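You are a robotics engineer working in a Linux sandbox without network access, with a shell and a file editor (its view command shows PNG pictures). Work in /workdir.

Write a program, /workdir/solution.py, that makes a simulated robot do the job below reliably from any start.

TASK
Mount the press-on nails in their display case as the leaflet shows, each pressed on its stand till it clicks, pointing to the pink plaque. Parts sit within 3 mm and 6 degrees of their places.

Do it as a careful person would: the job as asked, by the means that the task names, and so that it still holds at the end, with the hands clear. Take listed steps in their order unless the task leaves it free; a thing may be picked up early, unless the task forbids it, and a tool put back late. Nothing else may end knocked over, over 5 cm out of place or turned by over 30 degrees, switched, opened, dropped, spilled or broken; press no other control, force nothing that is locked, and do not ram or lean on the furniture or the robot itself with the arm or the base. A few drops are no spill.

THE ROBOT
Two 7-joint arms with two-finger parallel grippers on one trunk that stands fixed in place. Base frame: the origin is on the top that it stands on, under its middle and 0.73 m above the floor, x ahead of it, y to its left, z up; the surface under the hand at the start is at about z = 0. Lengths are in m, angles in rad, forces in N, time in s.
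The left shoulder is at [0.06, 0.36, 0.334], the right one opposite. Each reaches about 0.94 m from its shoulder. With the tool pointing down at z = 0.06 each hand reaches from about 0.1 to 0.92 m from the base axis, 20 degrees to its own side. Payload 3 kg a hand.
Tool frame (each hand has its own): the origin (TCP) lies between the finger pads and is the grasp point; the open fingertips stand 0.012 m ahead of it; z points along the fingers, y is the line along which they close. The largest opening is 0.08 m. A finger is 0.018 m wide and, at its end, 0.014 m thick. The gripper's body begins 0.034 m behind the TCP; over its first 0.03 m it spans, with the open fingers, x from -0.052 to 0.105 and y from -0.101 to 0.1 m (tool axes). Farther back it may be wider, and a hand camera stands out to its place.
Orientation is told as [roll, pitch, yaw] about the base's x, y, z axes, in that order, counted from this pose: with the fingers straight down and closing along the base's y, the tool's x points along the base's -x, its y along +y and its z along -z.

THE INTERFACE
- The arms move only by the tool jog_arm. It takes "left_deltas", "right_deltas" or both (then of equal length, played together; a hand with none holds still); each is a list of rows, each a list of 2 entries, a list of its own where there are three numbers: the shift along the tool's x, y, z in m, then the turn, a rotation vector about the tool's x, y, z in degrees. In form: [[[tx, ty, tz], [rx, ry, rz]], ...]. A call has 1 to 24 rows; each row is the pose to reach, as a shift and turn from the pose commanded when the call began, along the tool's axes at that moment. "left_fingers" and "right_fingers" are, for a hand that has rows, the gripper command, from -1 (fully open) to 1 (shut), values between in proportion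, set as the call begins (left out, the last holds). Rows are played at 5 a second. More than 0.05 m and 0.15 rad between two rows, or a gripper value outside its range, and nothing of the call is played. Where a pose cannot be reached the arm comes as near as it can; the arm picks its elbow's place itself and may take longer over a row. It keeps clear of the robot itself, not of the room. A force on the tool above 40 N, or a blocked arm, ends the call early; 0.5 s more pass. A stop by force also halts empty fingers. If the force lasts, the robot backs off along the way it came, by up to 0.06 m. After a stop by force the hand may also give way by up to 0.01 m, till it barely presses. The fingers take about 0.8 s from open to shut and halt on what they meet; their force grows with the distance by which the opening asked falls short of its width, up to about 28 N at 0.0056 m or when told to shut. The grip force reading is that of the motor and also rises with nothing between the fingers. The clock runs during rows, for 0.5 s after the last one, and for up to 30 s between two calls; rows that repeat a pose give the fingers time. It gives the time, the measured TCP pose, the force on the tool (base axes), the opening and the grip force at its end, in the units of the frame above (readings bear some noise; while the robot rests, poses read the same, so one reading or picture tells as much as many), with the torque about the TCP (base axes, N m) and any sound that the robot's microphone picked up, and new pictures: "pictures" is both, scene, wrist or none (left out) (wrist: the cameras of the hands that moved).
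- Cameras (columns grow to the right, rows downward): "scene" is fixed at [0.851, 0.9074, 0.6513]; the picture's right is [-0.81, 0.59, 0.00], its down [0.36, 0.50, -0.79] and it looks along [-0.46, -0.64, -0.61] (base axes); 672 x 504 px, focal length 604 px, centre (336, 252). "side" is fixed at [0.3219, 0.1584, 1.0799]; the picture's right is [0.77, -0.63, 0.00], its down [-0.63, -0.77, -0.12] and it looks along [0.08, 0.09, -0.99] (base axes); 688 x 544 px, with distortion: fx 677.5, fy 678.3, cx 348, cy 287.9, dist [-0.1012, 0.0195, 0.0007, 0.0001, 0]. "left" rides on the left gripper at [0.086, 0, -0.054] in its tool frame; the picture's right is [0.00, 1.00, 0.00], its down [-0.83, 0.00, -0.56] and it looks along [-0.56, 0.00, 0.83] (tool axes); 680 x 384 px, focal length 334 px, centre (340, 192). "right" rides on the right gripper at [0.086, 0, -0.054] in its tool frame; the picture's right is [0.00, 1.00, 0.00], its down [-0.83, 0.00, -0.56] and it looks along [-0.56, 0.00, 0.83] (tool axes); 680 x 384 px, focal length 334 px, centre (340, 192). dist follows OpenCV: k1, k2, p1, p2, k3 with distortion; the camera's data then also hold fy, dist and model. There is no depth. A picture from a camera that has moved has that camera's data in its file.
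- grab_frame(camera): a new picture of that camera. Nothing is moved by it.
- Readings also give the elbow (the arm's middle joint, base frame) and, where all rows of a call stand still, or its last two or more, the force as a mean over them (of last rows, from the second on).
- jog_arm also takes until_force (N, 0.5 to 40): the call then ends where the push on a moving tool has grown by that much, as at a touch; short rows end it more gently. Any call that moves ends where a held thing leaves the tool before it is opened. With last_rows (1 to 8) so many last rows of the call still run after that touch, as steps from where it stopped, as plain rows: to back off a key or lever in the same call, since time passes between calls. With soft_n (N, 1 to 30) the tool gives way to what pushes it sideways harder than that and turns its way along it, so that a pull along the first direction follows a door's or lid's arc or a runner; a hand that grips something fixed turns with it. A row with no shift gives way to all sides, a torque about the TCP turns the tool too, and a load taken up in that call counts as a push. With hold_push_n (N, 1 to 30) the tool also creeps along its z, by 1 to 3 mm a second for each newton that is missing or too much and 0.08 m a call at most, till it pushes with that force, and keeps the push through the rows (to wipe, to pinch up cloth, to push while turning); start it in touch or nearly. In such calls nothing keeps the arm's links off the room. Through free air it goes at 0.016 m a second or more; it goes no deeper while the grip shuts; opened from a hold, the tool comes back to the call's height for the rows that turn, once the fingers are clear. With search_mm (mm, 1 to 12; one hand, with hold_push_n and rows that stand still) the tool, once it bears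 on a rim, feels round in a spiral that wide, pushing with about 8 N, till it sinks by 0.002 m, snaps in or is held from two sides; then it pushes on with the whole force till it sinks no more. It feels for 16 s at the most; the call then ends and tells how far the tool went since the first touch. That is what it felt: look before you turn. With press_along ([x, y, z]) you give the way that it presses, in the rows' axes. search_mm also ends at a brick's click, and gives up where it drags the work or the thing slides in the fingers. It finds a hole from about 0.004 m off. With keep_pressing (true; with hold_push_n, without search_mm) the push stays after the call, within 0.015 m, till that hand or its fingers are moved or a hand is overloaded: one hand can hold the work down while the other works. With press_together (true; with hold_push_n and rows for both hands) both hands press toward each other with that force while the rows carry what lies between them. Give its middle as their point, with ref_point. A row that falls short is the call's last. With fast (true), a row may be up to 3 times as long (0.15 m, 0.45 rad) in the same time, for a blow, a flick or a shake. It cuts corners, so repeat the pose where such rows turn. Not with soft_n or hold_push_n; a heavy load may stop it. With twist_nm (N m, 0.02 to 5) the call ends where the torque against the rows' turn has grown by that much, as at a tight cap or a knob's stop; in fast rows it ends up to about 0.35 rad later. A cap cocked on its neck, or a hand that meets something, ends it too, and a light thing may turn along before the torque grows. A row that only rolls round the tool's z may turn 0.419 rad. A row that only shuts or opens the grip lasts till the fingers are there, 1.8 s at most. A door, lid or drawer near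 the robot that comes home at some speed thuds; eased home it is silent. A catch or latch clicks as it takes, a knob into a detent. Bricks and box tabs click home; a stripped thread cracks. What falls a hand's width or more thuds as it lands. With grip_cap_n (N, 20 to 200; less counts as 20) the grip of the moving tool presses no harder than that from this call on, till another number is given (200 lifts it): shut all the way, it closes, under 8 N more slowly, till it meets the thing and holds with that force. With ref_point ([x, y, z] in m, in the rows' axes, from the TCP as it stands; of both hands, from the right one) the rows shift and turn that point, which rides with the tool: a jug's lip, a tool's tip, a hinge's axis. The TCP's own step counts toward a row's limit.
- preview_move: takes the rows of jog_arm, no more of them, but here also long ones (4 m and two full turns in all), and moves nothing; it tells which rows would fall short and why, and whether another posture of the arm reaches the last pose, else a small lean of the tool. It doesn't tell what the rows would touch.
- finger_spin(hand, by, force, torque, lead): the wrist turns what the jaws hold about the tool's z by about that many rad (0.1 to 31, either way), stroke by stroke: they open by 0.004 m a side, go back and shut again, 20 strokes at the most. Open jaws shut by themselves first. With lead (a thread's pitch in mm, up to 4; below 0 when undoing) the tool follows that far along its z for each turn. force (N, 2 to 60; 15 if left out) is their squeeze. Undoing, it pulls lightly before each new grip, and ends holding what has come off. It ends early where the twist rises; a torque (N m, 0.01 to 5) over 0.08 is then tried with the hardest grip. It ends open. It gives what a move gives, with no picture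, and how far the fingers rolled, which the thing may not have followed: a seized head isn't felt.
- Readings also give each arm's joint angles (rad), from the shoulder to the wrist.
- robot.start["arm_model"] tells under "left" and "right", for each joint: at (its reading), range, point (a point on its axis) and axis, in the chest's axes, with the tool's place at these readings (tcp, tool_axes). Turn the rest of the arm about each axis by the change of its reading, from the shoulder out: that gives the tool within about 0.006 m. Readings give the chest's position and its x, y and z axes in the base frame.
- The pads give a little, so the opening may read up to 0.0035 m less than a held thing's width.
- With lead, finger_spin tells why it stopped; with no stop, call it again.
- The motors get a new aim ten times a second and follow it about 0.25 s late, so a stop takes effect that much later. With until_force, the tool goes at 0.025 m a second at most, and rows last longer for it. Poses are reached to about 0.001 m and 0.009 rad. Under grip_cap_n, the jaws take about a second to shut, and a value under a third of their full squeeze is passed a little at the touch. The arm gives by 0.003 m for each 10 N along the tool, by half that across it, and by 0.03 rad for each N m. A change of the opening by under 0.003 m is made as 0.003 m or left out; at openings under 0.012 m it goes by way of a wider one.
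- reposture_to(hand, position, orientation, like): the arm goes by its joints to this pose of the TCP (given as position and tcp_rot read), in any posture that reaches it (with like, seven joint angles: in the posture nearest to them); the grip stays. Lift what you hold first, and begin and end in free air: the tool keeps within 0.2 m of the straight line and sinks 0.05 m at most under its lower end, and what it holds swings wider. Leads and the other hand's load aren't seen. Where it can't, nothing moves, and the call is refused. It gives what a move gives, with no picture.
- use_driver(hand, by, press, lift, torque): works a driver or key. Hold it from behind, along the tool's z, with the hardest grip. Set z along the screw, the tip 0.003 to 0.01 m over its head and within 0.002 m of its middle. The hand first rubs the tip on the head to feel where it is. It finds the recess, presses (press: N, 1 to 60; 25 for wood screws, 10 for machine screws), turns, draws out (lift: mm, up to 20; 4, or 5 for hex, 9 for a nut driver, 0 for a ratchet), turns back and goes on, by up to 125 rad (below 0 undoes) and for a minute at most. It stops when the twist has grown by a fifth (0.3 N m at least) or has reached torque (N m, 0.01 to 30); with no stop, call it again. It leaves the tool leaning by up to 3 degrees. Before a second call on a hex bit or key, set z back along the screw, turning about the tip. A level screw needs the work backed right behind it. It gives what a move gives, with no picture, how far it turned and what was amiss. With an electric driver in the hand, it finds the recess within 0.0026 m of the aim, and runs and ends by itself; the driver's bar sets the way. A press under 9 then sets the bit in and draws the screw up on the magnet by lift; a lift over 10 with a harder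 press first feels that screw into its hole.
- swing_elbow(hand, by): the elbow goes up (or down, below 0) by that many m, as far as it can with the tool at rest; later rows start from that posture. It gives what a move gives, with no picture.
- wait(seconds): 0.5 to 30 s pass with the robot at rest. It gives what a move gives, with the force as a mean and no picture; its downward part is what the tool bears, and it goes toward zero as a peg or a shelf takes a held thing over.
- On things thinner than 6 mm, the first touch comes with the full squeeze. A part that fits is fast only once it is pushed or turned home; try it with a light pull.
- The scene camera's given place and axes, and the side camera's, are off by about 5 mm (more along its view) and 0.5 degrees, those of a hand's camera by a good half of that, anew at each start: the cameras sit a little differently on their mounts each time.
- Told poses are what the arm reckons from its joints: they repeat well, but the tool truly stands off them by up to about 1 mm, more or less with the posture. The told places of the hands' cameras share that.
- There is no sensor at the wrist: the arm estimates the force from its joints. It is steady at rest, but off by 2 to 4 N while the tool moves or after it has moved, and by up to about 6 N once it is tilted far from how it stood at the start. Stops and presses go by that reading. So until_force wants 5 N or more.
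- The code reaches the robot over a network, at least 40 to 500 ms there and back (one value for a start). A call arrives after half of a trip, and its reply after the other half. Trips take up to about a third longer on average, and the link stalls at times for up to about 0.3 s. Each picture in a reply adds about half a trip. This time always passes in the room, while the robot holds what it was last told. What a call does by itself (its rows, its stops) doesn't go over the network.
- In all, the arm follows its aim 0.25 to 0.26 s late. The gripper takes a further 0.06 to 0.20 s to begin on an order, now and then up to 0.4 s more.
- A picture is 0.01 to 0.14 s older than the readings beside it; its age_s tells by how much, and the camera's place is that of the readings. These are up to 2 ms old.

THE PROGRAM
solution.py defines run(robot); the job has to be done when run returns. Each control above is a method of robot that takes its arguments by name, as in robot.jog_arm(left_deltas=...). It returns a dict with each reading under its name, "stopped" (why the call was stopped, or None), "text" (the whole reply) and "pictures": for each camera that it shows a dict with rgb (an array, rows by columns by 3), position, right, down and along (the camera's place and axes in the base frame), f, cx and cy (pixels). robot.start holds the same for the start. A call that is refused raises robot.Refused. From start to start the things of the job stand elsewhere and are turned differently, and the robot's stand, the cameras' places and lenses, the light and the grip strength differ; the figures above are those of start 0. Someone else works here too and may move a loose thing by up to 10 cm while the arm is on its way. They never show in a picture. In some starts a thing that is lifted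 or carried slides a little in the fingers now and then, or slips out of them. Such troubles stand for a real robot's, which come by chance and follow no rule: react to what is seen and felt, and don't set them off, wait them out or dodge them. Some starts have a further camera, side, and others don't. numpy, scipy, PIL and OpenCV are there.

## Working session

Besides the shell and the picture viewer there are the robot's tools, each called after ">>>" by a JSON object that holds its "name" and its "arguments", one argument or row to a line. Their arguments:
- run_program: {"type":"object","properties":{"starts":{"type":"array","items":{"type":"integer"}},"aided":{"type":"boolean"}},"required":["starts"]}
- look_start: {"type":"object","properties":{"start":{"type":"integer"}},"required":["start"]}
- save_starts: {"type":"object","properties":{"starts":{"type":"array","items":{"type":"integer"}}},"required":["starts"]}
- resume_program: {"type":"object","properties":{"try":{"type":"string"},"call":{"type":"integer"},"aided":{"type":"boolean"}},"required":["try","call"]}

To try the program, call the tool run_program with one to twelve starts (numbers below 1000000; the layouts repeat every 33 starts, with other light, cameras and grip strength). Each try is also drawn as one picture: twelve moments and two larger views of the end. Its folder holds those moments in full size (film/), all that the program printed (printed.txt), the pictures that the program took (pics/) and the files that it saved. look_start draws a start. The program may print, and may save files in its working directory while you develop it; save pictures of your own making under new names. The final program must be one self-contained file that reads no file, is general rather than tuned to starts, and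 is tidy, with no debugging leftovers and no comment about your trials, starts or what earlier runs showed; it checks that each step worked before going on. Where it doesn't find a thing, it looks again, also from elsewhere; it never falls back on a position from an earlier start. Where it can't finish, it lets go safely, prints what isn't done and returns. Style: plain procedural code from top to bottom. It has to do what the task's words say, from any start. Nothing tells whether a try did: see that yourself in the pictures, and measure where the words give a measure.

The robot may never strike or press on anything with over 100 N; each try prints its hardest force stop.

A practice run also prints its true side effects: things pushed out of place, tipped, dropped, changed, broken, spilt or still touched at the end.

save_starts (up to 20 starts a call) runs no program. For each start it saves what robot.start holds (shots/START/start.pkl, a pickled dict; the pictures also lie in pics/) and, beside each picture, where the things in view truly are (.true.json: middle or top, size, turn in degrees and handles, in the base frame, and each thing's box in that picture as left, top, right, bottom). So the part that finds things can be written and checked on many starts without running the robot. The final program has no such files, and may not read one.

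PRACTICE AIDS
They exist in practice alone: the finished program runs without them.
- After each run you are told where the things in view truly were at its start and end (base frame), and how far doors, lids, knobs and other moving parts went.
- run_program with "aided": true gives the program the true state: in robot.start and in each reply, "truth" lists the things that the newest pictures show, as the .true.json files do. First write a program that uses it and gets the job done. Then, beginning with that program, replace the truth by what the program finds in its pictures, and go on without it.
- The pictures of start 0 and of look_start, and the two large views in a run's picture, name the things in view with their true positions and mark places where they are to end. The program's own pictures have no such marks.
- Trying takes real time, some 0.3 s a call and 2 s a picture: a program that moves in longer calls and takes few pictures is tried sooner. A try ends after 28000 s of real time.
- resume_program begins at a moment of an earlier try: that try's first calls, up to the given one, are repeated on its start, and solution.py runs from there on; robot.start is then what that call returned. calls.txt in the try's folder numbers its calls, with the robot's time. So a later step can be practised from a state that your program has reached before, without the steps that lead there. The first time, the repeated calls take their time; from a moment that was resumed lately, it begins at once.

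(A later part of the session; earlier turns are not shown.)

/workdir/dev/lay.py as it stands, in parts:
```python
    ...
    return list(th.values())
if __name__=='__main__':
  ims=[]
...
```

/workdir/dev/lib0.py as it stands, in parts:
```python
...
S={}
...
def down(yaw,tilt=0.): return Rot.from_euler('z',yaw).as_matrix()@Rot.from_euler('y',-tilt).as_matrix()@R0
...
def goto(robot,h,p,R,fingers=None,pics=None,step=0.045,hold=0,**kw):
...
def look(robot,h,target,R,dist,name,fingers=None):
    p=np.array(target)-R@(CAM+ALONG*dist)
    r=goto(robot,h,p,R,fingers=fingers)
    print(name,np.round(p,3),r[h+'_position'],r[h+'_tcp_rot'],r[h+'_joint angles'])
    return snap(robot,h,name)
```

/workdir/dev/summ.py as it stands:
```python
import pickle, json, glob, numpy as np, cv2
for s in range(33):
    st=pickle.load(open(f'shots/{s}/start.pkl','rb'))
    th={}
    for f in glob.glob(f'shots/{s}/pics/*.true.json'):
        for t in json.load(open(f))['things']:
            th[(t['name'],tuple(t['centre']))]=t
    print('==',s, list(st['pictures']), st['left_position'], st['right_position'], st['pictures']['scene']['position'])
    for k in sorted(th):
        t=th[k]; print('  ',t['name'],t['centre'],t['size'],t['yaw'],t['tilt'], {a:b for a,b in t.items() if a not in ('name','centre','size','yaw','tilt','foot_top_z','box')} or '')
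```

View /workdir/runs/004_start4/film.png

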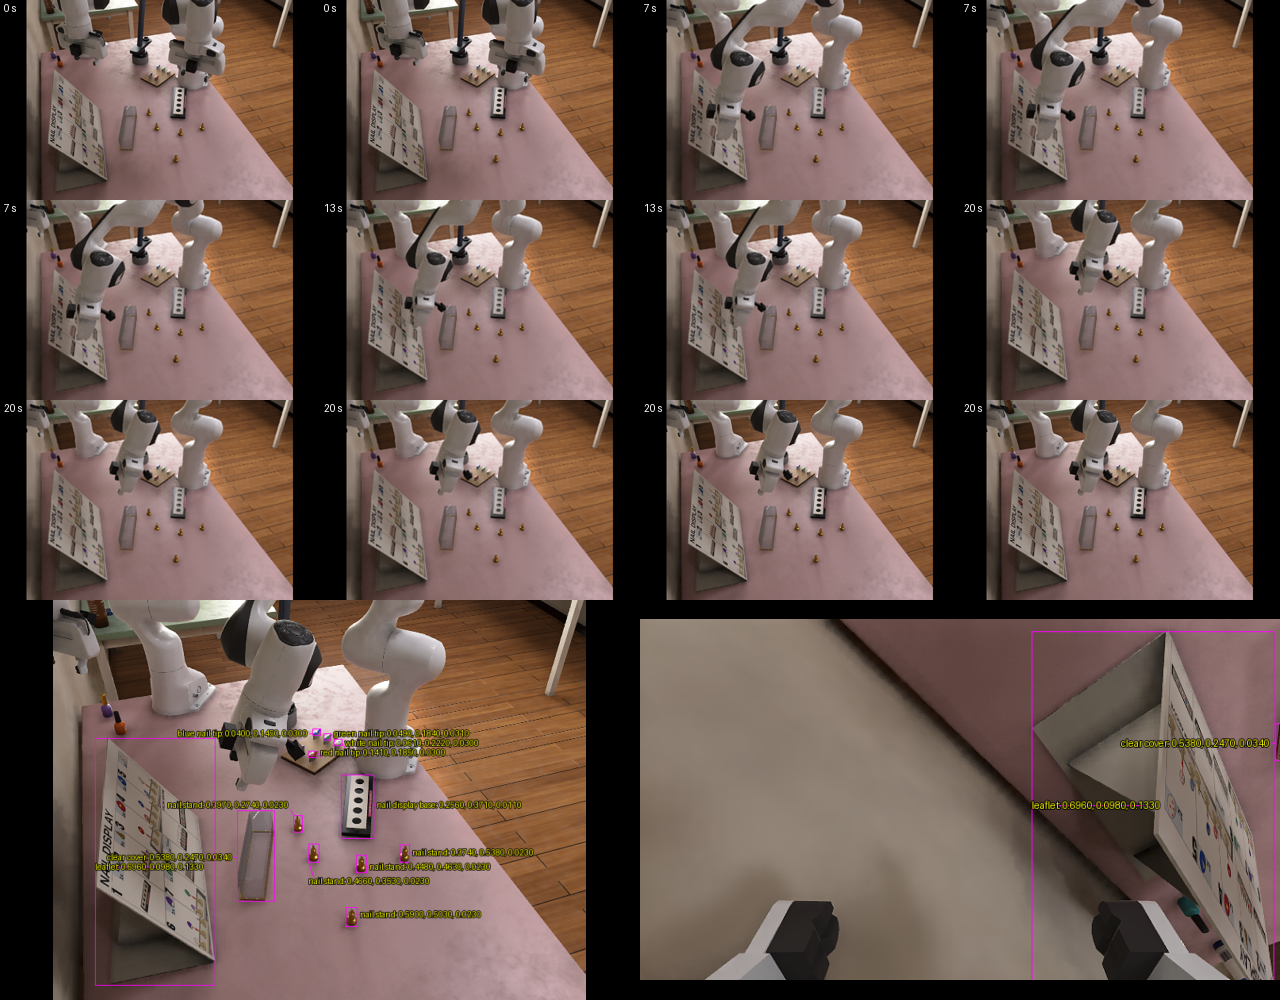

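```bash
cd /workdir; ls -R runs/004_start4; cat runs/004_start4/calls.txt | cut -c1-200
```

```text
runs/004_start4:
calls.txt
film
film.png
leaf.pkl
leaf00.pkl
leaf01.pkl
leaf10.pkl
leaf11.pkl
leaf20.pkl
leaf21.pkl
leafb.pkl
pics
printed.txt
solution.py

runs/004_start4/film:
00_0s.png
01_0s.png
02_7s.png
03_7s.png
04_7s.png
05_13s.png
06_13s.png
07_20s.png
08_20s.png
09_20s.png
10_20s.png
11_20s.png

runs/004_start4/pics:
000_left.json
000_left.png
000_right.json
000_right.png
000_scene.json
000_scene.png
000_side.json
000_side.png
003_left.json
003_left.png
006_left.json
006_left.png
008_left.json
008_left.png
010_left.json
010_left.png
013_left.json
013_left.png
015_left.json
015_left.png
017_left.json
017_left.png
020_left.json
020_left.png
1 2.5 s jog_arm
2 4.7 s jog_arm
3 4.9 s grab_frame
4 6.8 s jog_arm
5 7.1 s grab_frame
6 8.8 s jog_arm
7 9.2 s grab_frame
8 10.9 s jog_arm
9 11.2 s grab_frame
10 12.7 s jog_arm
11 13.0 s grab_frame
12 14.8 s jog_arm
13 15.0 s grab_frame
14 16.5 s jog_arm
15 16.8 s grab_frame
16 19.5 s jog_arm
17 19.8 s grab_frame
```

```bash
cd /workdir; python3 - <<'E'
import cv2,numpy as np,glob
f=sorted(glob.glob('runs/004_start4/pics/0*_left.png'))[1:]
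im=[cv2.imread(x)[::-1,::-1] for x in f]
cv2.imwrite('dev/a.png',cv2.resize(im[0],None,fx=2.5,fy=2.5,interpolation=cv2.INTER_CUBIC))
cv2.imwrite('dev/b.png',np.vstack([np.hstack([im[1],im[3],im[5]]),np.hstack([im[2],im[4],im[6]])]))
E
```

```text
(no output)
```

View /workdir/dev/a.png

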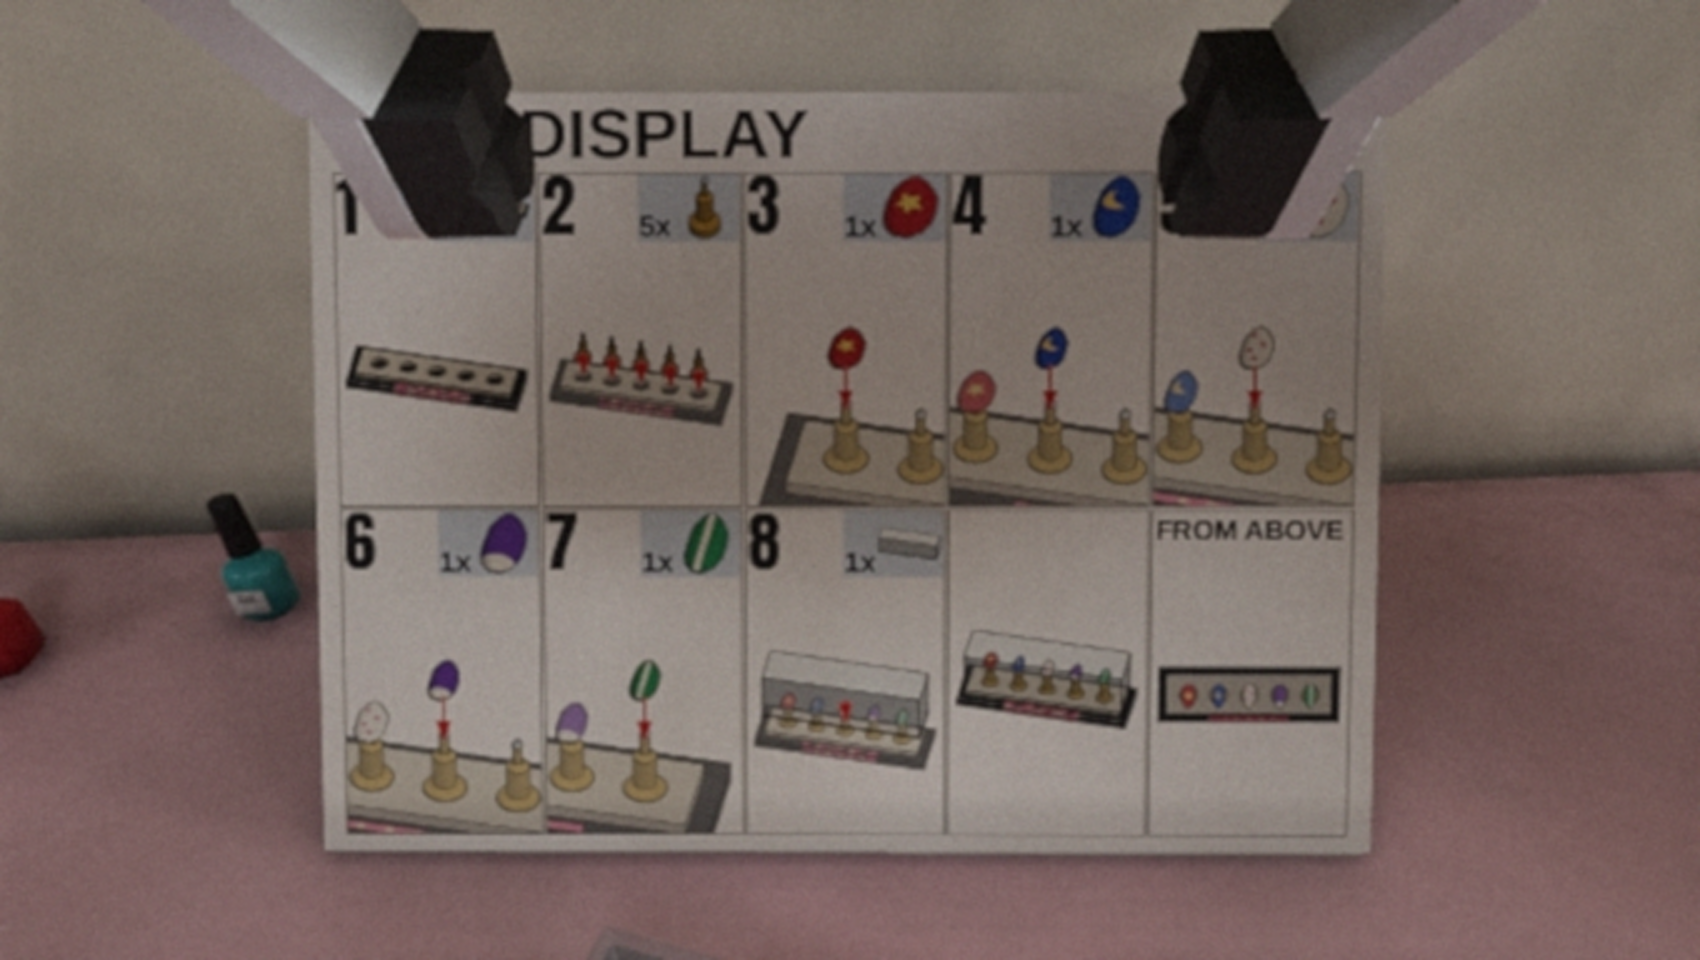

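View /workdir/dev/b.png

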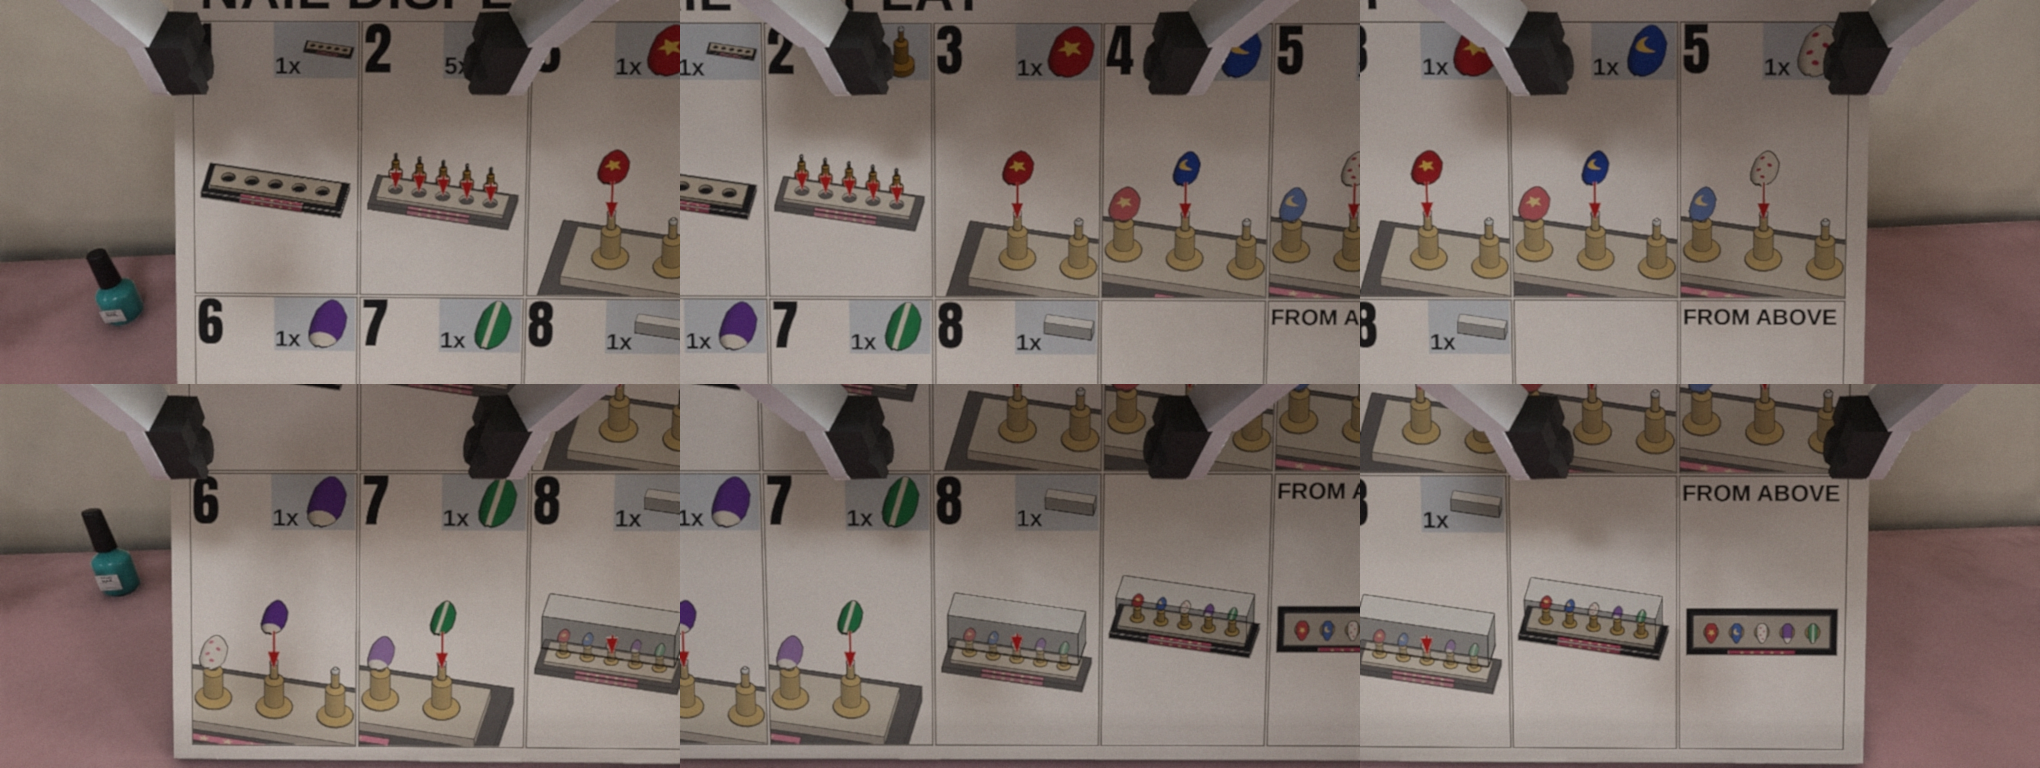

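```bash
cd /workdir
python3 dev/summ.py > dev/summ.txt; grep -A14 -E "^== (10|29|30) " dev/summ.txt | cut -c1-90
python3 - <<'E'
import pickle,numpy as np
for s in (0,2,9):
    st=pickle.load(open(f'/workdir/shots/{s}/start.pkl','rb'))
    for h in ('left','right'):
        m=st['arm_model'][h]; print(s,h,m['at'],m['axis'][0],m['axis'][6])
E
```

```text
== 10 ['scene', 'right', 'left', 'side'] [0.3812, 0.4096, 0.2458] [0.5862, 0.0971, 0.3318]
   blue nail tip [0.192, -0.043, 0.03] [0.015, 0.028, 0.006] -120.0 0 
   clear cover [0.63, 0.277, 0.034] [0.21, 0.054, 0.068] -132.0 0 
   green nail tip [0.212, -0.009, 0.031] [0.014, 0.028, 0.006] -120.0 0 
   leaflet [0.591, -0.036, 0.133] [0.42, 0.193, 0.265] -144.0 0 
   nail display base [0.335, 0.227, 0.011] [0.226, 0.07, 0.021] -142.0 0 
   nail stand [0.38, 0.43, 0.023] [0.022, 0.022, 0.046] -101.0 0 
   nail stand [0.422, 0.347, 0.023] [0.022, 0.022, 0.046] 30.0 0 
   nail stand [0.484, 0.084, 0.023] [0.022, 0.022, 0.046] -94.0 0 
   nail stand [0.538, 0.453, 0.023] [0.022, 0.022, 0.046] 38.0 0 
   nail stand [0.589, 0.326, 0.023] [0.022, 0.022, 0.046] -153.0 0 
   purple nail tip [0.282, -0.075, 0.03] [0.015, 0.028, 0.006] 60.0 0 
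   red nail tip [0.301, -0.035, 0.03] [0.018, 0.028, 0.006] -120.0 0 
   white nail tip [0.236, 0.024, 0.03] [0.016, 0.028, 0.006] 60.0 0 
== 11 ['scene', 'right', 'left', 'side'] [0.638, -0.0881, 0.2464] [0.4388, -0.4784, 0.2592
--
== 29 ['scene', 'right', 'left', 'side'] [0.4727, 0.4978, 0.3511] [0.5578, 0.0424, 0.3031]
   blue nail tip [0.122, 0.127, 0.03] [0.015, 0.028, 0.006] -172.0 0 
   clear cover [0.311, 0.009, 0.034] [0.21, 0.054, 0.068] -135.0 0 
   green nail tip [0.162, 0.133, 0.031] [0.014, 0.028, 0.006] -172.0 0 
   leaflet [0.696, 0.108, 0.133] [0.42, 0.193, 0.265] -123.0 0 
   nail display base [0.446, 0.242, 0.011] [0.226, 0.07, 0.021] -29.0 0 
   nail stand [0.254, 0.283, 0.023] [0.022, 0.022, 0.046] -132.0 0 
   nail stand [0.435, 0.435, 0.023] [0.022, 0.022, 0.046] 13.0 0 
   nail stand [0.486, 0.417, 0.023] [0.022, 0.022, 0.046] -175.0 0 
   nail stand [0.536, 0.472, 0.023] [0.022, 0.022, 0.046] 82.0 0 
   nail stand [0.567, 0.34, 0.023] [0.022, 0.022, 0.046] 104.0 0 
   purple nail tip [0.153, 0.037, 0.03] [0.015, 0.028, 0.006] 8.0 0 
   red nail tip [0.196, 0.047, 0.03] [0.018, 0.028, 0.006] -172.0 0 
   white nail tip [0.202, 0.135, 0.03] [0.016, 0.028, 0.006] 8.0 0 
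== 30 ['scene', 'right', 'left', 'side'] [0.6176, -0.0441, 0.274] [0.4776, -0.4817, 0.3484
   blue nail tip [0.481, -0.449, 0.03] [0.015, 0.028, 0.006] -50.0 0 
   clear cover [0.496, -0.188, 0.034] [0.21, 0.054, 0.068] 137.0 0 
   green nail tip [0.455, -0.418, 0.031] [0.014, 0.028, 0.006] -50.0 0 
   leaflet [0.688, -0.016, 0.133] [0.42, 0.193, 0.265] -50.0 0 
   nail display base [0.312, 0.002, 0.011] [0.226, 0.07, 0.021] -77.0 0 
   nail drying block [0.495, -0.385, 0.016] [0.124, 0.16, 0.032] -50.0 0 
   nail stand [0.104, 0.0, 0.023] [0.022, 0.022, 0.046] -84.0 0 
   nail stand [0.123, -0.154, 0.023] [0.022, 0.022, 0.046] -104.0 0 
   nail stand [0.167, -0.225, 0.023] [0.022, 0.022, 0.046] 169.0 0 
   nail stand [0.226, -0.154, 0.023] [0.022, 0.022, 0.046] 4.0 0 
   nail stand [0.299, -0.174, 0.023] [0.022, 0.022, 0.046] 78.0 0 
   purple nail tip [0.541, -0.375, 0.03] [0.015, 0.028, 0.006] 130.0 0 
   red nail tip [0.51, -0.344, 0.03] [0.018, 0.028, 0.006] -50.0 0 
   white nail tip [0.432, -0.386, 0.03] [0.016, 0.028, 0.006] 130.0 0 
0 left [-0.30002, -0.37612, -0.00314, 2.41641, -0.00262, 1.10235, -0.30386] [0.0, 0.0, -1.0] [0.0015, -0.0008, 1.0]
0 right [0.67597, 0.39287, 0.0836, 1.59087, -0.03508, 1.15942, 0.76742] [0.0, 0.0, 1.0] [0.0001, -0.0002, -1.0]
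2 left [0.66968, 0.40719, 0.08622, 1.6331, -0.03787, 1.102, 0.76603] [0.0, 0.0, -1.0] [-0.0005, 0.001, 1.0]
2 right [-0.34767, -0.71733, 0.00785, 2.72743, 0.00628, 1.1315, -0.34383] [0.0, 0.0, 1.0] [0.0, 0.0005, -1.0]
9 left [0.63146, 0.47194, 0.12636, 1.36939, -0.05742, 1.30428, 0.75852] [0.0, 0.0, -1.0] [0.0016, 0.0011, 1.0]
9 right [0.00384, 0.35011, -0.00314, 1.83905, -0.00122, 0.9526, -0.00401] [0.0, 0.0, 1.0] [-0.0001, -0.0021, -1.0]
```

```bash
cd /workdir; cat dev/lib0.py > solution.py; cat >> solution.py <<'E'
def run(robot):
    S['r']=dict(robot.start)
    T={t['name']:t for t in robot.start['truth']}
    r=goto(robot,'right',[0.35,-0.15,0.5],down(0.6))
    print(r['text'])
    h='left'
    look(robot,h,[0.538,0.453,0.023],down(0,np.radians(20)),0.11,'stand1')
    look(robot,h,[0.538,0.453,0.023],down(0,np.radians(-10)),0.13,'stand2')
    look(robot,h,[0.63,0.277,0.034],down(np.radians(-42),0),0.22,'cover1')
    look(robot,h,[0.63,0.277,0.034],down(np.radians(-42),np.radians(-25)),0.22,'cover2')
    look(robot,h,[0.335,0.227,0.02],down(np.radians(-52),np.radians(-20)),0.2,'base1')
    look(robot,h,[0.335,0.227,0.02],down(np.radians(-52),np.radians(10)),0.15,'base2')
    look(robot,h,[0.25,-0.02,0.03],down(np.radians(-30),np.radians(-25)),0.17,'nail1')
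    look(robot,h,[0.236,0.024,0.03],down(np.radians(-30),np.radians(0)),0.11,'nail2')
    goto(robot,h,[0.28,-0.03,0.15],down(np.radians(-30)))
    look(robot,h,[0.29,-0.055,0.03],down(np.radians(-120),np.radians(15)),0.11,'nail3')
    goto(robot,h,[0.28,-0.03,0.15],down(np.radians(-120)))
    look(robot,h,[0.21,-0.01,0.03],down(np.radians(-120),np.radians(15)),0.11,'nail4')
E
```

```text
(no output)
```

>>> {"name": "run_program", "arguments": {
  "starts": [10],
  "aided": true
}}

```text
start 10: the program ran to its end; ended at 28 s after 23 calls; force stops 0; side effects: none; picture: runs/005_start10/film.png
truly, at the start (base frame, m): nail display base middle [0.335, 0.227, 0.011], turned -142.0 degrees; nail stand middle [0.38, 0.43, 0.023], turned -101.0 degrees; nail stand middle [0.422, 0.347, 0.023], turned 30.0 degrees; nail stand middle [0.538, 0.453, 0.023], turned 38.0 degrees; nail stand middle [0.589, 0.326, 0.023], turned -153.0 degrees; nail stand middle [0.484, 0.084, 0.023], turned -94.0 degrees; clear cover middle [0.63, 0.277, 0.034], turned -132.0 degrees; red nail tip middle [0.301, -0.035, 0.03], turned -120.0 degrees; blue nail tip middle [0.192, -0.043, 0.03], turned -120.0 degrees; white nail tip middle [0.236, 0.024, 0.03], turned 60.0 degrees; purple nail tip middle [0.282, -0.075, 0.03], turned 60.0 degrees; green nail tip middle [0.212, -0.009, 0.031], turned -120.0 degrees; leaflet middle [0.591, -0.036, 0.133], turned -144.0 degrees
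truly, at the end (base frame, m): nail display base middle [0.335, 0.227, 0.011], turned -142.0 degrees; nail stand middle [0.38, 0.43, 0.023], turned -101.0 degrees; nail stand middle [0.422, 0.347, 0.023], turned 30.0 degrees; nail stand middle [0.538, 0.453, 0.023], turned 38.0 degrees; nail stand middle [0.589, 0.326, 0.023], turned -153.0 degrees; nail stand middle [0.484, 0.084, 0.023], turned -94.0 degrees; clear cover middle [0.63, 0.277, 0.034], turned -132.0 degrees; red nail tip middle [0.301, -0.035, 0.03], turned -120.0 degrees; blue nail tip middle [0.192, -0.043, 0.03], turned -120.0 degrees; white nail tip middle [0.236, 0.024, 0.03], turned 60.0 degrees; purple nail tip middle [0.282, -0.075, 0.03], turned 60.0 degrees; green nail tip middle [0.212, -0.009, 0.031], turned -120.0 degrees; nail drying block middle [0.257, -0.035, 0.016], turned -120.0 degrees; leaflet middle [0.591, -0.036, 0.133], turned -144.0 degrees
time: 2.4
left_position: [0.3812, 0.4095, 0.2457]
left_tcp_rot: [0.002, 0.002, -0.004]
left_wrist_force: [0.7, -0.4, -0.5]
left_torque: [0.03, -0.01, -0.06]
left_width: 0.0801
left_grasp_force: 0.1
left_joint angles: [-0.222, -0.59, 0.077, 2.875, 0.054, 0.857, -0.197]
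left_elbow: [-0.0431, 0.3301, 0.6419]
right_position: [0.3497, -0.1501, 0.4999]
right_tcp_rot: [-0.002, -0.005, 0.602]
right_wrist_force: [1.8, 0.7, -0.5]
right_torque: [0.04, 0.18, -0.01]
right_width: 0.0801
right_grasp_force: 0.0
right_joint angles: [0.648, -0.625, -0.014, 2.234, -0.009, 1.529, 0.035]
right_elbow: [-0.0339, -0.4322, 0.639]
right joints allow a turn about the tool's z of: [2.793, -4.887]
chest position: [-0.0001, 0.0002, 0.334]
chest axes: [[1.0, -0.0001, 0.0], [0.0001, 1.0, 0.0], [0.0, 0.0, 1.0]]
stand1 [0.548 0.453 0.066] [0.5479, 0.454, 0.0669] [0.004, -0.349, 0.002] [-0.452, 0.405, 0.337, 2.55, 0.515, -0.161, -0.686]
stand2 [0.56  0.453 0.074] [0.56, 0.4523, 0.0734] [-0.005, 0.175, -0.007] [0.119, 0.429, -0.284, 2.232, 0.152, 0.675, -0.284]
cover1 [0.602 0.302 0.162] [0.6032, 0.3014, 0.1616] [0.0, 0.005, -0.728] [0.216, 0.248, -0.106, 2.229, 0.038, 0.67, -0.646]
cover2 [0.645 0.263 0.166] [0.6455, 0.2635, 0.1663] [0.004, 0.429, -0.737] [0.337, 0.546, -0.127, 1.702, -0.152, 1.276, -0.45]
base1 [0.343 0.216 0.134] [0.3444, 0.2144, 0.1354] [-0.002, 0.356, -0.906] [0.494, -0.108, 0.031, 2.751, -0.169, 0.838, -0.248]
base2 [0.329 0.235 0.09 ] [0.3287, 0.2352, 0.0892] [0.002, -0.182, -0.908] [-0.768, -0.496, 1.571, 2.957, 1.609, 0.504, -1.621]
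nail1 [ 0.275 -0.034  0.113] [0.2746, -0.0341, 0.1127] [0.011, 0.443, -0.52] [-0.956, -0.791, 1.915, 2.21, 0.908, 1.347, -0.162]
nail2 [0.257 0.012 0.067] [0.2569, 0.012, 0.0667] [-0.014, -0.003, -0.52] [-0.637, -0.764, 1.916, 2.594, 1.328, 0.742, -0.36]
nail3 [ 0.283 -0.067  0.072] [0.2825, -0.0676, 0.0714] [0.0, -0.258, -2.103] [-1.03, -0.588, 2.169, 2.398, 1.353, 0.684, -2.051]
nail4 [ 0.203 -0.022  0.072] [0.2031, -0.0219, 0.0714] [0.004, -0.26, -2.098] [-0.787, -0.414, 2.131, 2.623, 1.459, 0.51, -2.061]
```

```bash
cd /workdir; cat > dev/tile.py <<'E'
import cv2,numpy as np,glob,sys
def tile(ims,n,out,scale=1):
    h=max(i.shape[0] for i in ims); w=max(i.shape[1] for i in ims)
    ims=[cv2.copyMakeBorder(i,0,h-i.shape[0],0,w-i.shape[1],cv2.BORDER_CONSTANT) for i in ims]
    while len(ims)%n: ims.append(ims[0]*0)
    im=np.vstack([np.hstack(ims[i:i+n]) for i in range(0,len(ims),n)])
    if scale!=1: im=cv2.resize(im,None,fx=scale,fy=scale,interpolation=cv2.INTER_CUBIC if scale>1 else cv2.INTER_AREA)
    cv2.imwrite(out,im)
if __name__=='__main__':
    n=int(sys.argv[1]); sc=float(sys.argv[2])
    ims=[]
    for f in sys.argv[3:]:
        im=cv2.imread(f); cv2.putText(im,f.split('/')[-1][:-4],(5,15),0,.5,(0,255,255)); ims.append(im)
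    tile(ims,n,'/workdir/dev/a.png',sc)
E
python3 dev/tile.py 3 1 $(ls runs/005_start10/pics/*_left.png | tail -n +2)
```

```text
(no output)
```

View /workdir/dev/a.png

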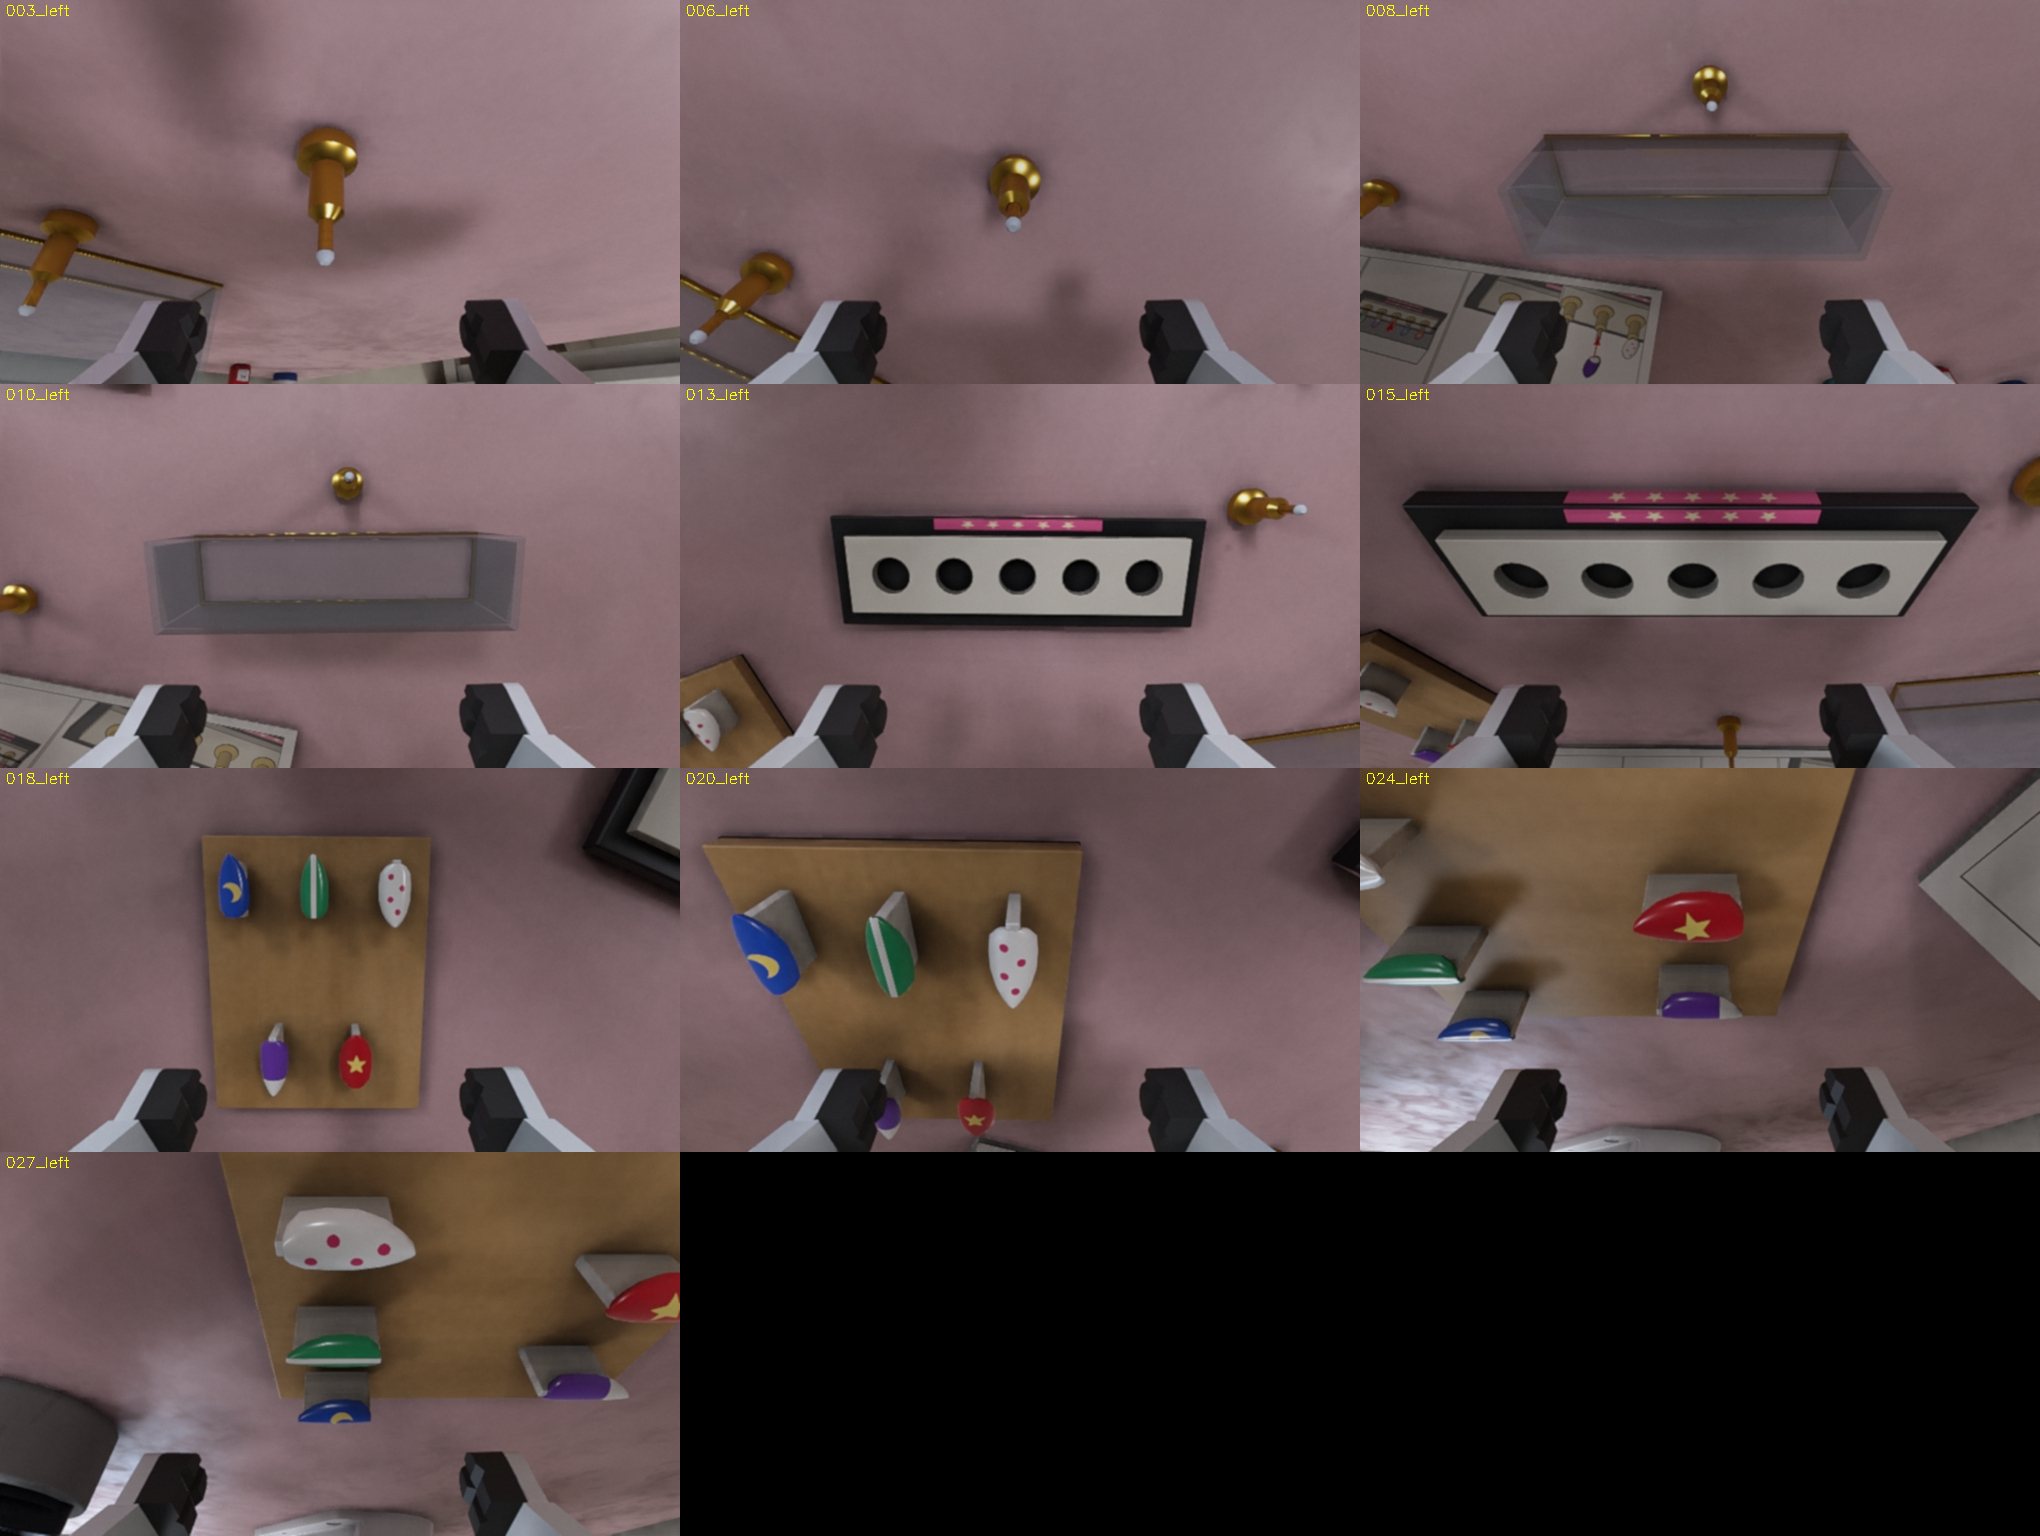

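```bash
cd /workdir; cat > dev/lib1.py <<'E'
import numpy as np, cv2, pickle, math
from scipy.spatial.transform import Rotation as Rot
R0=np.diag([-1.,1,-1])
S={}
def rot_of(rpy): return Rot.from_euler('xyz',rpy).as_matrix()@R0
def down(yaw,tilt=0.): return Rot.from_euler('z',yaw).as_matrix()@Rot.from_euler('y',-tilt).as_matrix()@R0
def pose(h): return np.array(S['r'][h+'_position']), rot_of(S['r'][h+'_tcp_rot'])
def init(robot):
    S['r']=dict(robot.start); S['cmd']={h:pose(h) for h in('left','right')}
def note(r):
    S['r']={**S['r'],**r}; return r
def show(tag,h):
    r=S['r']; extra=[l for l in r['text'].split('\n') if not l.startswith(('left','right','chest','time','stops so'))]
    print(tag,r['time'],r[h+'_position'],r[h+'_tcp_rot'],'F',r[h+'_wrist_force'],'w',r[h+'_width'],r[h+'_grasp_force'],extra)
def goto(robot,h,p,R,fingers=None,pics=None,step=0.045,hold=0,**kw):
    while True:
        p0,Rc=S['cmd'][h]
        d=Rc.T@(np.array(p)-p0); rv=Rot.from_matrix(Rc.T@R).as_rotvec()
        n=max(1,int(math.ceil(max(np.linalg.norm(d)/step,np.linalg.norm(rv)/0.14))))
        rows=[[list(map(float,d*k/n)),list(map(float,np.degrees(rv)*k/n))] for k in range(1,n+1)]
        rows+=[rows[-1]]*hold
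        a={h+'_deltas':rows[:24]}
        if fingers is not None: a[h+'_fingers']=fingers
        if pics and len(rows)<=24: a['pictures']=pics
        r=note(robot.jog_arm(**a,**kw))
        l=rows[:24][-1]
        S['cmd'][h]=(p0+Rc@np.array(l[0]),Rc@Rot.from_rotvec(np.radians(l[1])).as_matrix())
        if r['stopped'] or 'commanded pose is now' in r['text']: S['cmd'][h]=pose(h)
        if len(rows)<=24 or r['stopped']: return r
def settle(robot,h,p,R,n=2):
    for i in range(n):
        pm,Rm=pose(h); pc,Rc=S['cmd'][h]
        goto(robot,h,pc+np.array(p)-pm,R@Rm.T@Rc)
        pm,Rm=pose(h); print('  settle',np.round((pm-p)*1000,1),np.round(Rot.from_matrix(Rm@R.T).as_rotvec(),4))
def grip(robot,h,w,**kw):
    return goto(robot,h,*S['cmd'][h],fingers=float(np.clip(1-w/0.04,-1,1)),**kw)
def snap(robot,h,name):
    r=robot.grab_frame(camera=h)
    pickle.dump((r,S['r']),open(name+'.pkl','wb'))
    return r
CAM=np.array([.086,0,-.054]); ALONG=np.array([-.56,0,.8285])
def look(robot,h,target,R,dist,name,fingers=None):
    p=np.array(target)-R@(CAM+ALONG*dist)
    r=goto(robot,h,p,R,fingers=fingers)
    return snap(robot,h,name)
def tru(r,name):
    return [(t['centre'],t['yaw'],t['tilt']) for t in r.get('truth',[]) if name in t['name']]
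E
cat dev/lib1.py > solution.py; cat >> solution.py <<'E'
def run(robot):
    init(robot)
    r=goto(robot,'right',[0.35,-0.15,0.5],down(0.6))
    h='left'
    B=np.array([0.335,0.227]); a=np.radians(-142); ex=np.array([np.cos(a),np.sin(a)])
    R=down(np.radians(-52))
    for k,s in ((-2,[0.538,0.453]),(-1,[0.422,0.347])):
        goto(robot,h,[*s,0.1],R,fingers=0.2); show('over',h)
        goto(robot,h,[*s,0.026],R); show('down',h)
        settle(robot,h,[*s,0.026],R)
        grip(robot,h,0); show('grip',h)
        goto(robot,h,[*s,0.12],R,pics='wrist'); show('lift',h); print(tru(S['r'],'stand'))
        H=B+ex*0.036*k
        goto(robot,h,[*H,0.12],R)
        goto(robot,h,[*H,0.053],R); show('overhole',h)
        settle(robot,h,[*H,0.053],R)
        r=snap(robot,h,'overhole%d'%k); print(tru(r,'stand'))
        pc,Rc=S['cmd'][h]
        goto(robot,h,pc-[0,0,0.02],Rc,step=0.004,until_force=8,pics='wrist'); show('in',h); print(tru(S['r'],'stand'))
        grip(robot,h,0.024); show('open',h)
        goto(robot,h,[*H,0.12],R,pics='wrist'); show('up',h); print(tru(S['r'],'stand'))
    n=np.array([0.301,-0.035]); Rn=down(np.radians(-30))
    goto(robot,h,[*n,0.12],Rn,fingers=1-0.03/0.04)
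    goto(robot,h,[*n,0.055],Rn); settle(robot,h,[*n,0.055],Rn)
    snap(robot,h,'overnail')
    pc,Rc=S['cmd'][h]
    goto(robot,h,pc-[0,0,0.019],Rc,step=0.01); show('naildown',h)
    grip(robot,h,0,pics='wrist'); show('grip',h); print(tru(S['r'],'red'))
    goto(robot,h,[*n,0.12],Rn,pics='wrist'); show('lift',h); print(tru(S['r'],'red'))
    H=B+ex*0.036*-2
    R=down(np.radians(-52))
    goto(robot,h,[*H,0.12],R)
    goto(robot,h,[*H,0.075],R); settle(robot,h,[*H,0.075],R)
    r=snap(robot,h,'overstand'); print(tru(r,'red'),tru(r,'stand'))
E
```

```text
(no output)
```

>>> {"name": "run_program", "arguments": {
  "starts": [10],
  "aided": true
}}

```text
start 10: the program ran to its end; ended at 46 s after 42 calls; force stops 0; side effects: nail red is still touched; picture: runs/006_start10/film.png
truly, at the start (base frame, m): nail display base middle [0.335, 0.227, 0.011], turned -142.0 degrees; nail stand middle [0.38, 0.43, 0.023], turned -101.0 degrees; nail stand middle [0.422, 0.347, 0.023], turned 30.0 degrees; nail stand middle [0.538, 0.453, 0.023], turned 38.0 degrees; nail stand middle [0.589, 0.326, 0.023], turned -153.0 degrees; nail stand middle [0.484, 0.084, 0.023], turned -94.0 degrees; clear cover middle [0.63, 0.277, 0.034], turned -132.0 degrees; red nail tip middle [0.301, -0.035, 0.03], turned -120.0 degrees; blue nail tip middle [0.192, -0.043, 0.03], turned -120.0 degrees; white nail tip middle [0.236, 0.024, 0.03], turned 60.0 degrees; purple nail tip middle [0.282, -0.075, 0.03], turned 60.0 degrees; green nail tip middle [0.212, -0.009, 0.031], turned -120.0 degrees; leaflet middle [0.591, -0.036, 0.133], turned -144.0 degrees
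truly, at the end (base frame, m): nail display base middle [0.335, 0.227, 0.011], turned -143.0 degrees; nail stand middle [0.38, 0.43, 0.023], turned -101.0 degrees; nail stand middle [0.364, 0.25, 0.037], turned 30.0 degrees; nail stand middle [0.4, 0.276, 0.039], turned 40.0 degrees; nail stand middle [0.589, 0.326, 0.023], turned -153.0 degrees; nail stand middle [0.484, 0.084, 0.023], turned -94.0 degrees; clear cover middle [0.63, 0.277, 0.034], turned -132.0 degrees; red nail tip middle [0.391, 0.271, 0.071], turned -141.0 degrees; blue nail tip middle [0.192, -0.043, 0.03], turned -120.0 degrees; white nail tip middle [0.236, 0.024, 0.03], turned 60.0 degrees; purple nail tip middle [0.282, -0.075, 0.03], turned 60.0 degrees; green nail tip middle [0.212, -0.009, 0.031], turned -120.0 degrees; nail drying block middle [0.257, -0.035, 0.016], turned -120.0 degrees; leaflet middle [0.591, -0.036, 0.133], turned -144.0 degrees
11] F [-0.6, -0.2, -0.6] w 0.0319 0.1 []
down 19.3 [0.4212, 0.3474, 0.0261] [0.0, 0.0, -0.909] F [0.2, -1.2, -1.1] w 0.0319 0.2 []
  settle [ 0.5 -0.2  0.2] [0.     0.     0.0066]
  settle [ 0.4 -0.2  0.2] [ 0.      0.     -0.0014]
grip 22.1 [0.4216, 0.3466, 0.0261] [0.0, 0.0, -0.909] F [1.3, -0.7, -1.5] w 0.011 39.9 []
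lift 23.3 [0.4205, 0.3472, 0.1203] [0.0, 0.002, -0.909] F [1.6, -1.3, -1.1] w 0.011 39.9 []
[([0.38, 0.43, 0.023], -101.0, 0), ([0.421, 0.348, 0.117], 30.0, 0), ([0.4, 0.276, 0.039], 40.0, 23), ([0.589, 0.326, 0.023], -153.0, 0), ([0.484, 0.084, 0.023], -94.0, 0)]
overhole 25.5 [0.3631, 0.249, 0.0531] [0.0, -0.002, -0.909] F [0.6, -0.5, -0.8] w 0.011 40.2 []
  settle [0.5 0.2 0.3] [0.     0.     0.0056]
  settle [-0.5  0.2  0. ] [ 0.      0.     -0.0014]
[([0.38, 0.43, 0.023], -101.0, 0), ([0.364, 0.25, 0.05], 30.0, 0), ([0.4, 0.276, 0.039], 40.0, 23), ([0.589, 0.326, 0.023], -153.0, 0), ([0.484, 0.084, 0.023], -94.0, 0)]
in 29.2 [0.3636, 0.2499, 0.04] [0.0, 0.0, -0.909] F [0.5, -1.5, -1.1] w 0.011 39.9 ["stopped in row 6 (left hand): the force on the tool changed by as much as was asked; the commanded pose now lies on the row's line, as far along as the tool got"]
[([0.38, 0.43, 0.023], -101.0, 0), ([0.364, 0.25, 0.037], 30.0, 0), ([0.4, 0.276, 0.039], 40.0, 23), ([0.589, 0.326, 0.023], -153.0, 0), ([0.484, 0.084, 0.023], -94.0, 0)]
open 30.3 [0.363, 0.2488, 0.0399] [0.0, 0.0, -0.911] F [1.6, -0.6, -0.9] w 0.024 0.3 []
up 31.4 [0.3619, 0.2488, 0.1193] [0.002, 0.0, -0.909] F [2.5, -0.5, -0.2] w 0.024 0.0 []
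[([0.38, 0.43, 0.023], -101.0, 0), ([0.364, 0.25, 0.037], 30.0, 0), ([0.4, 0.276, 0.039], 40.0, 22), ([0.589, 0.326, 0.023], -153.0, 0), ([0.484, 0.084, 0.023], -94.0, 0)]
  settle [-1.2 -0.2  0.6] [ 0.001   0.0017 -0.0004]
  settle [-0.3  0.4 -0.7] [ 0.001   0.0017 -0.0004]
naildown 38.6 [0.3001, -0.0346, 0.036] [0.0, 0.002, -0.524] F [0.8, -2.0, -0.1] w 0.0299 0.1 []
grip 39.8 [0.3004, -0.0344, 0.0358] [0.0, 0.002, -0.524] F [1.3, -1.8, -0.8] w 0.0154 40.2 []
[([0.301, -0.034, 0.031], -119.0, 15)]
lift 41.0 [0.3001, -0.0357, 0.119] [0.0, 0.002, -0.524] F [1.0, -1.7, -1.7] w 0.0152 40.1 []
[([0.301, -0.035, 0.115], -119.0, 15)]
  settle [ 0.6  0.1 -0.8] [-0.0021 -0.0054  0.0006]
  settle [-0.5 -0.2  0.1] [-0.0047  0.0027  0.0006]
[([0.391, 0.271, 0.071], -141.0, 15)] [([0.38, 0.43, 0.023], -101.0, 0), ([0.364, 0.25, 0.037], 30.0, 0), ([0.4, 0.276, 0.039], 40.0, 22), ([0.589, 0.326, 0.023], -153.0, 0), ([0.484, 0.084, 0.023], -94.0, 0)]
```

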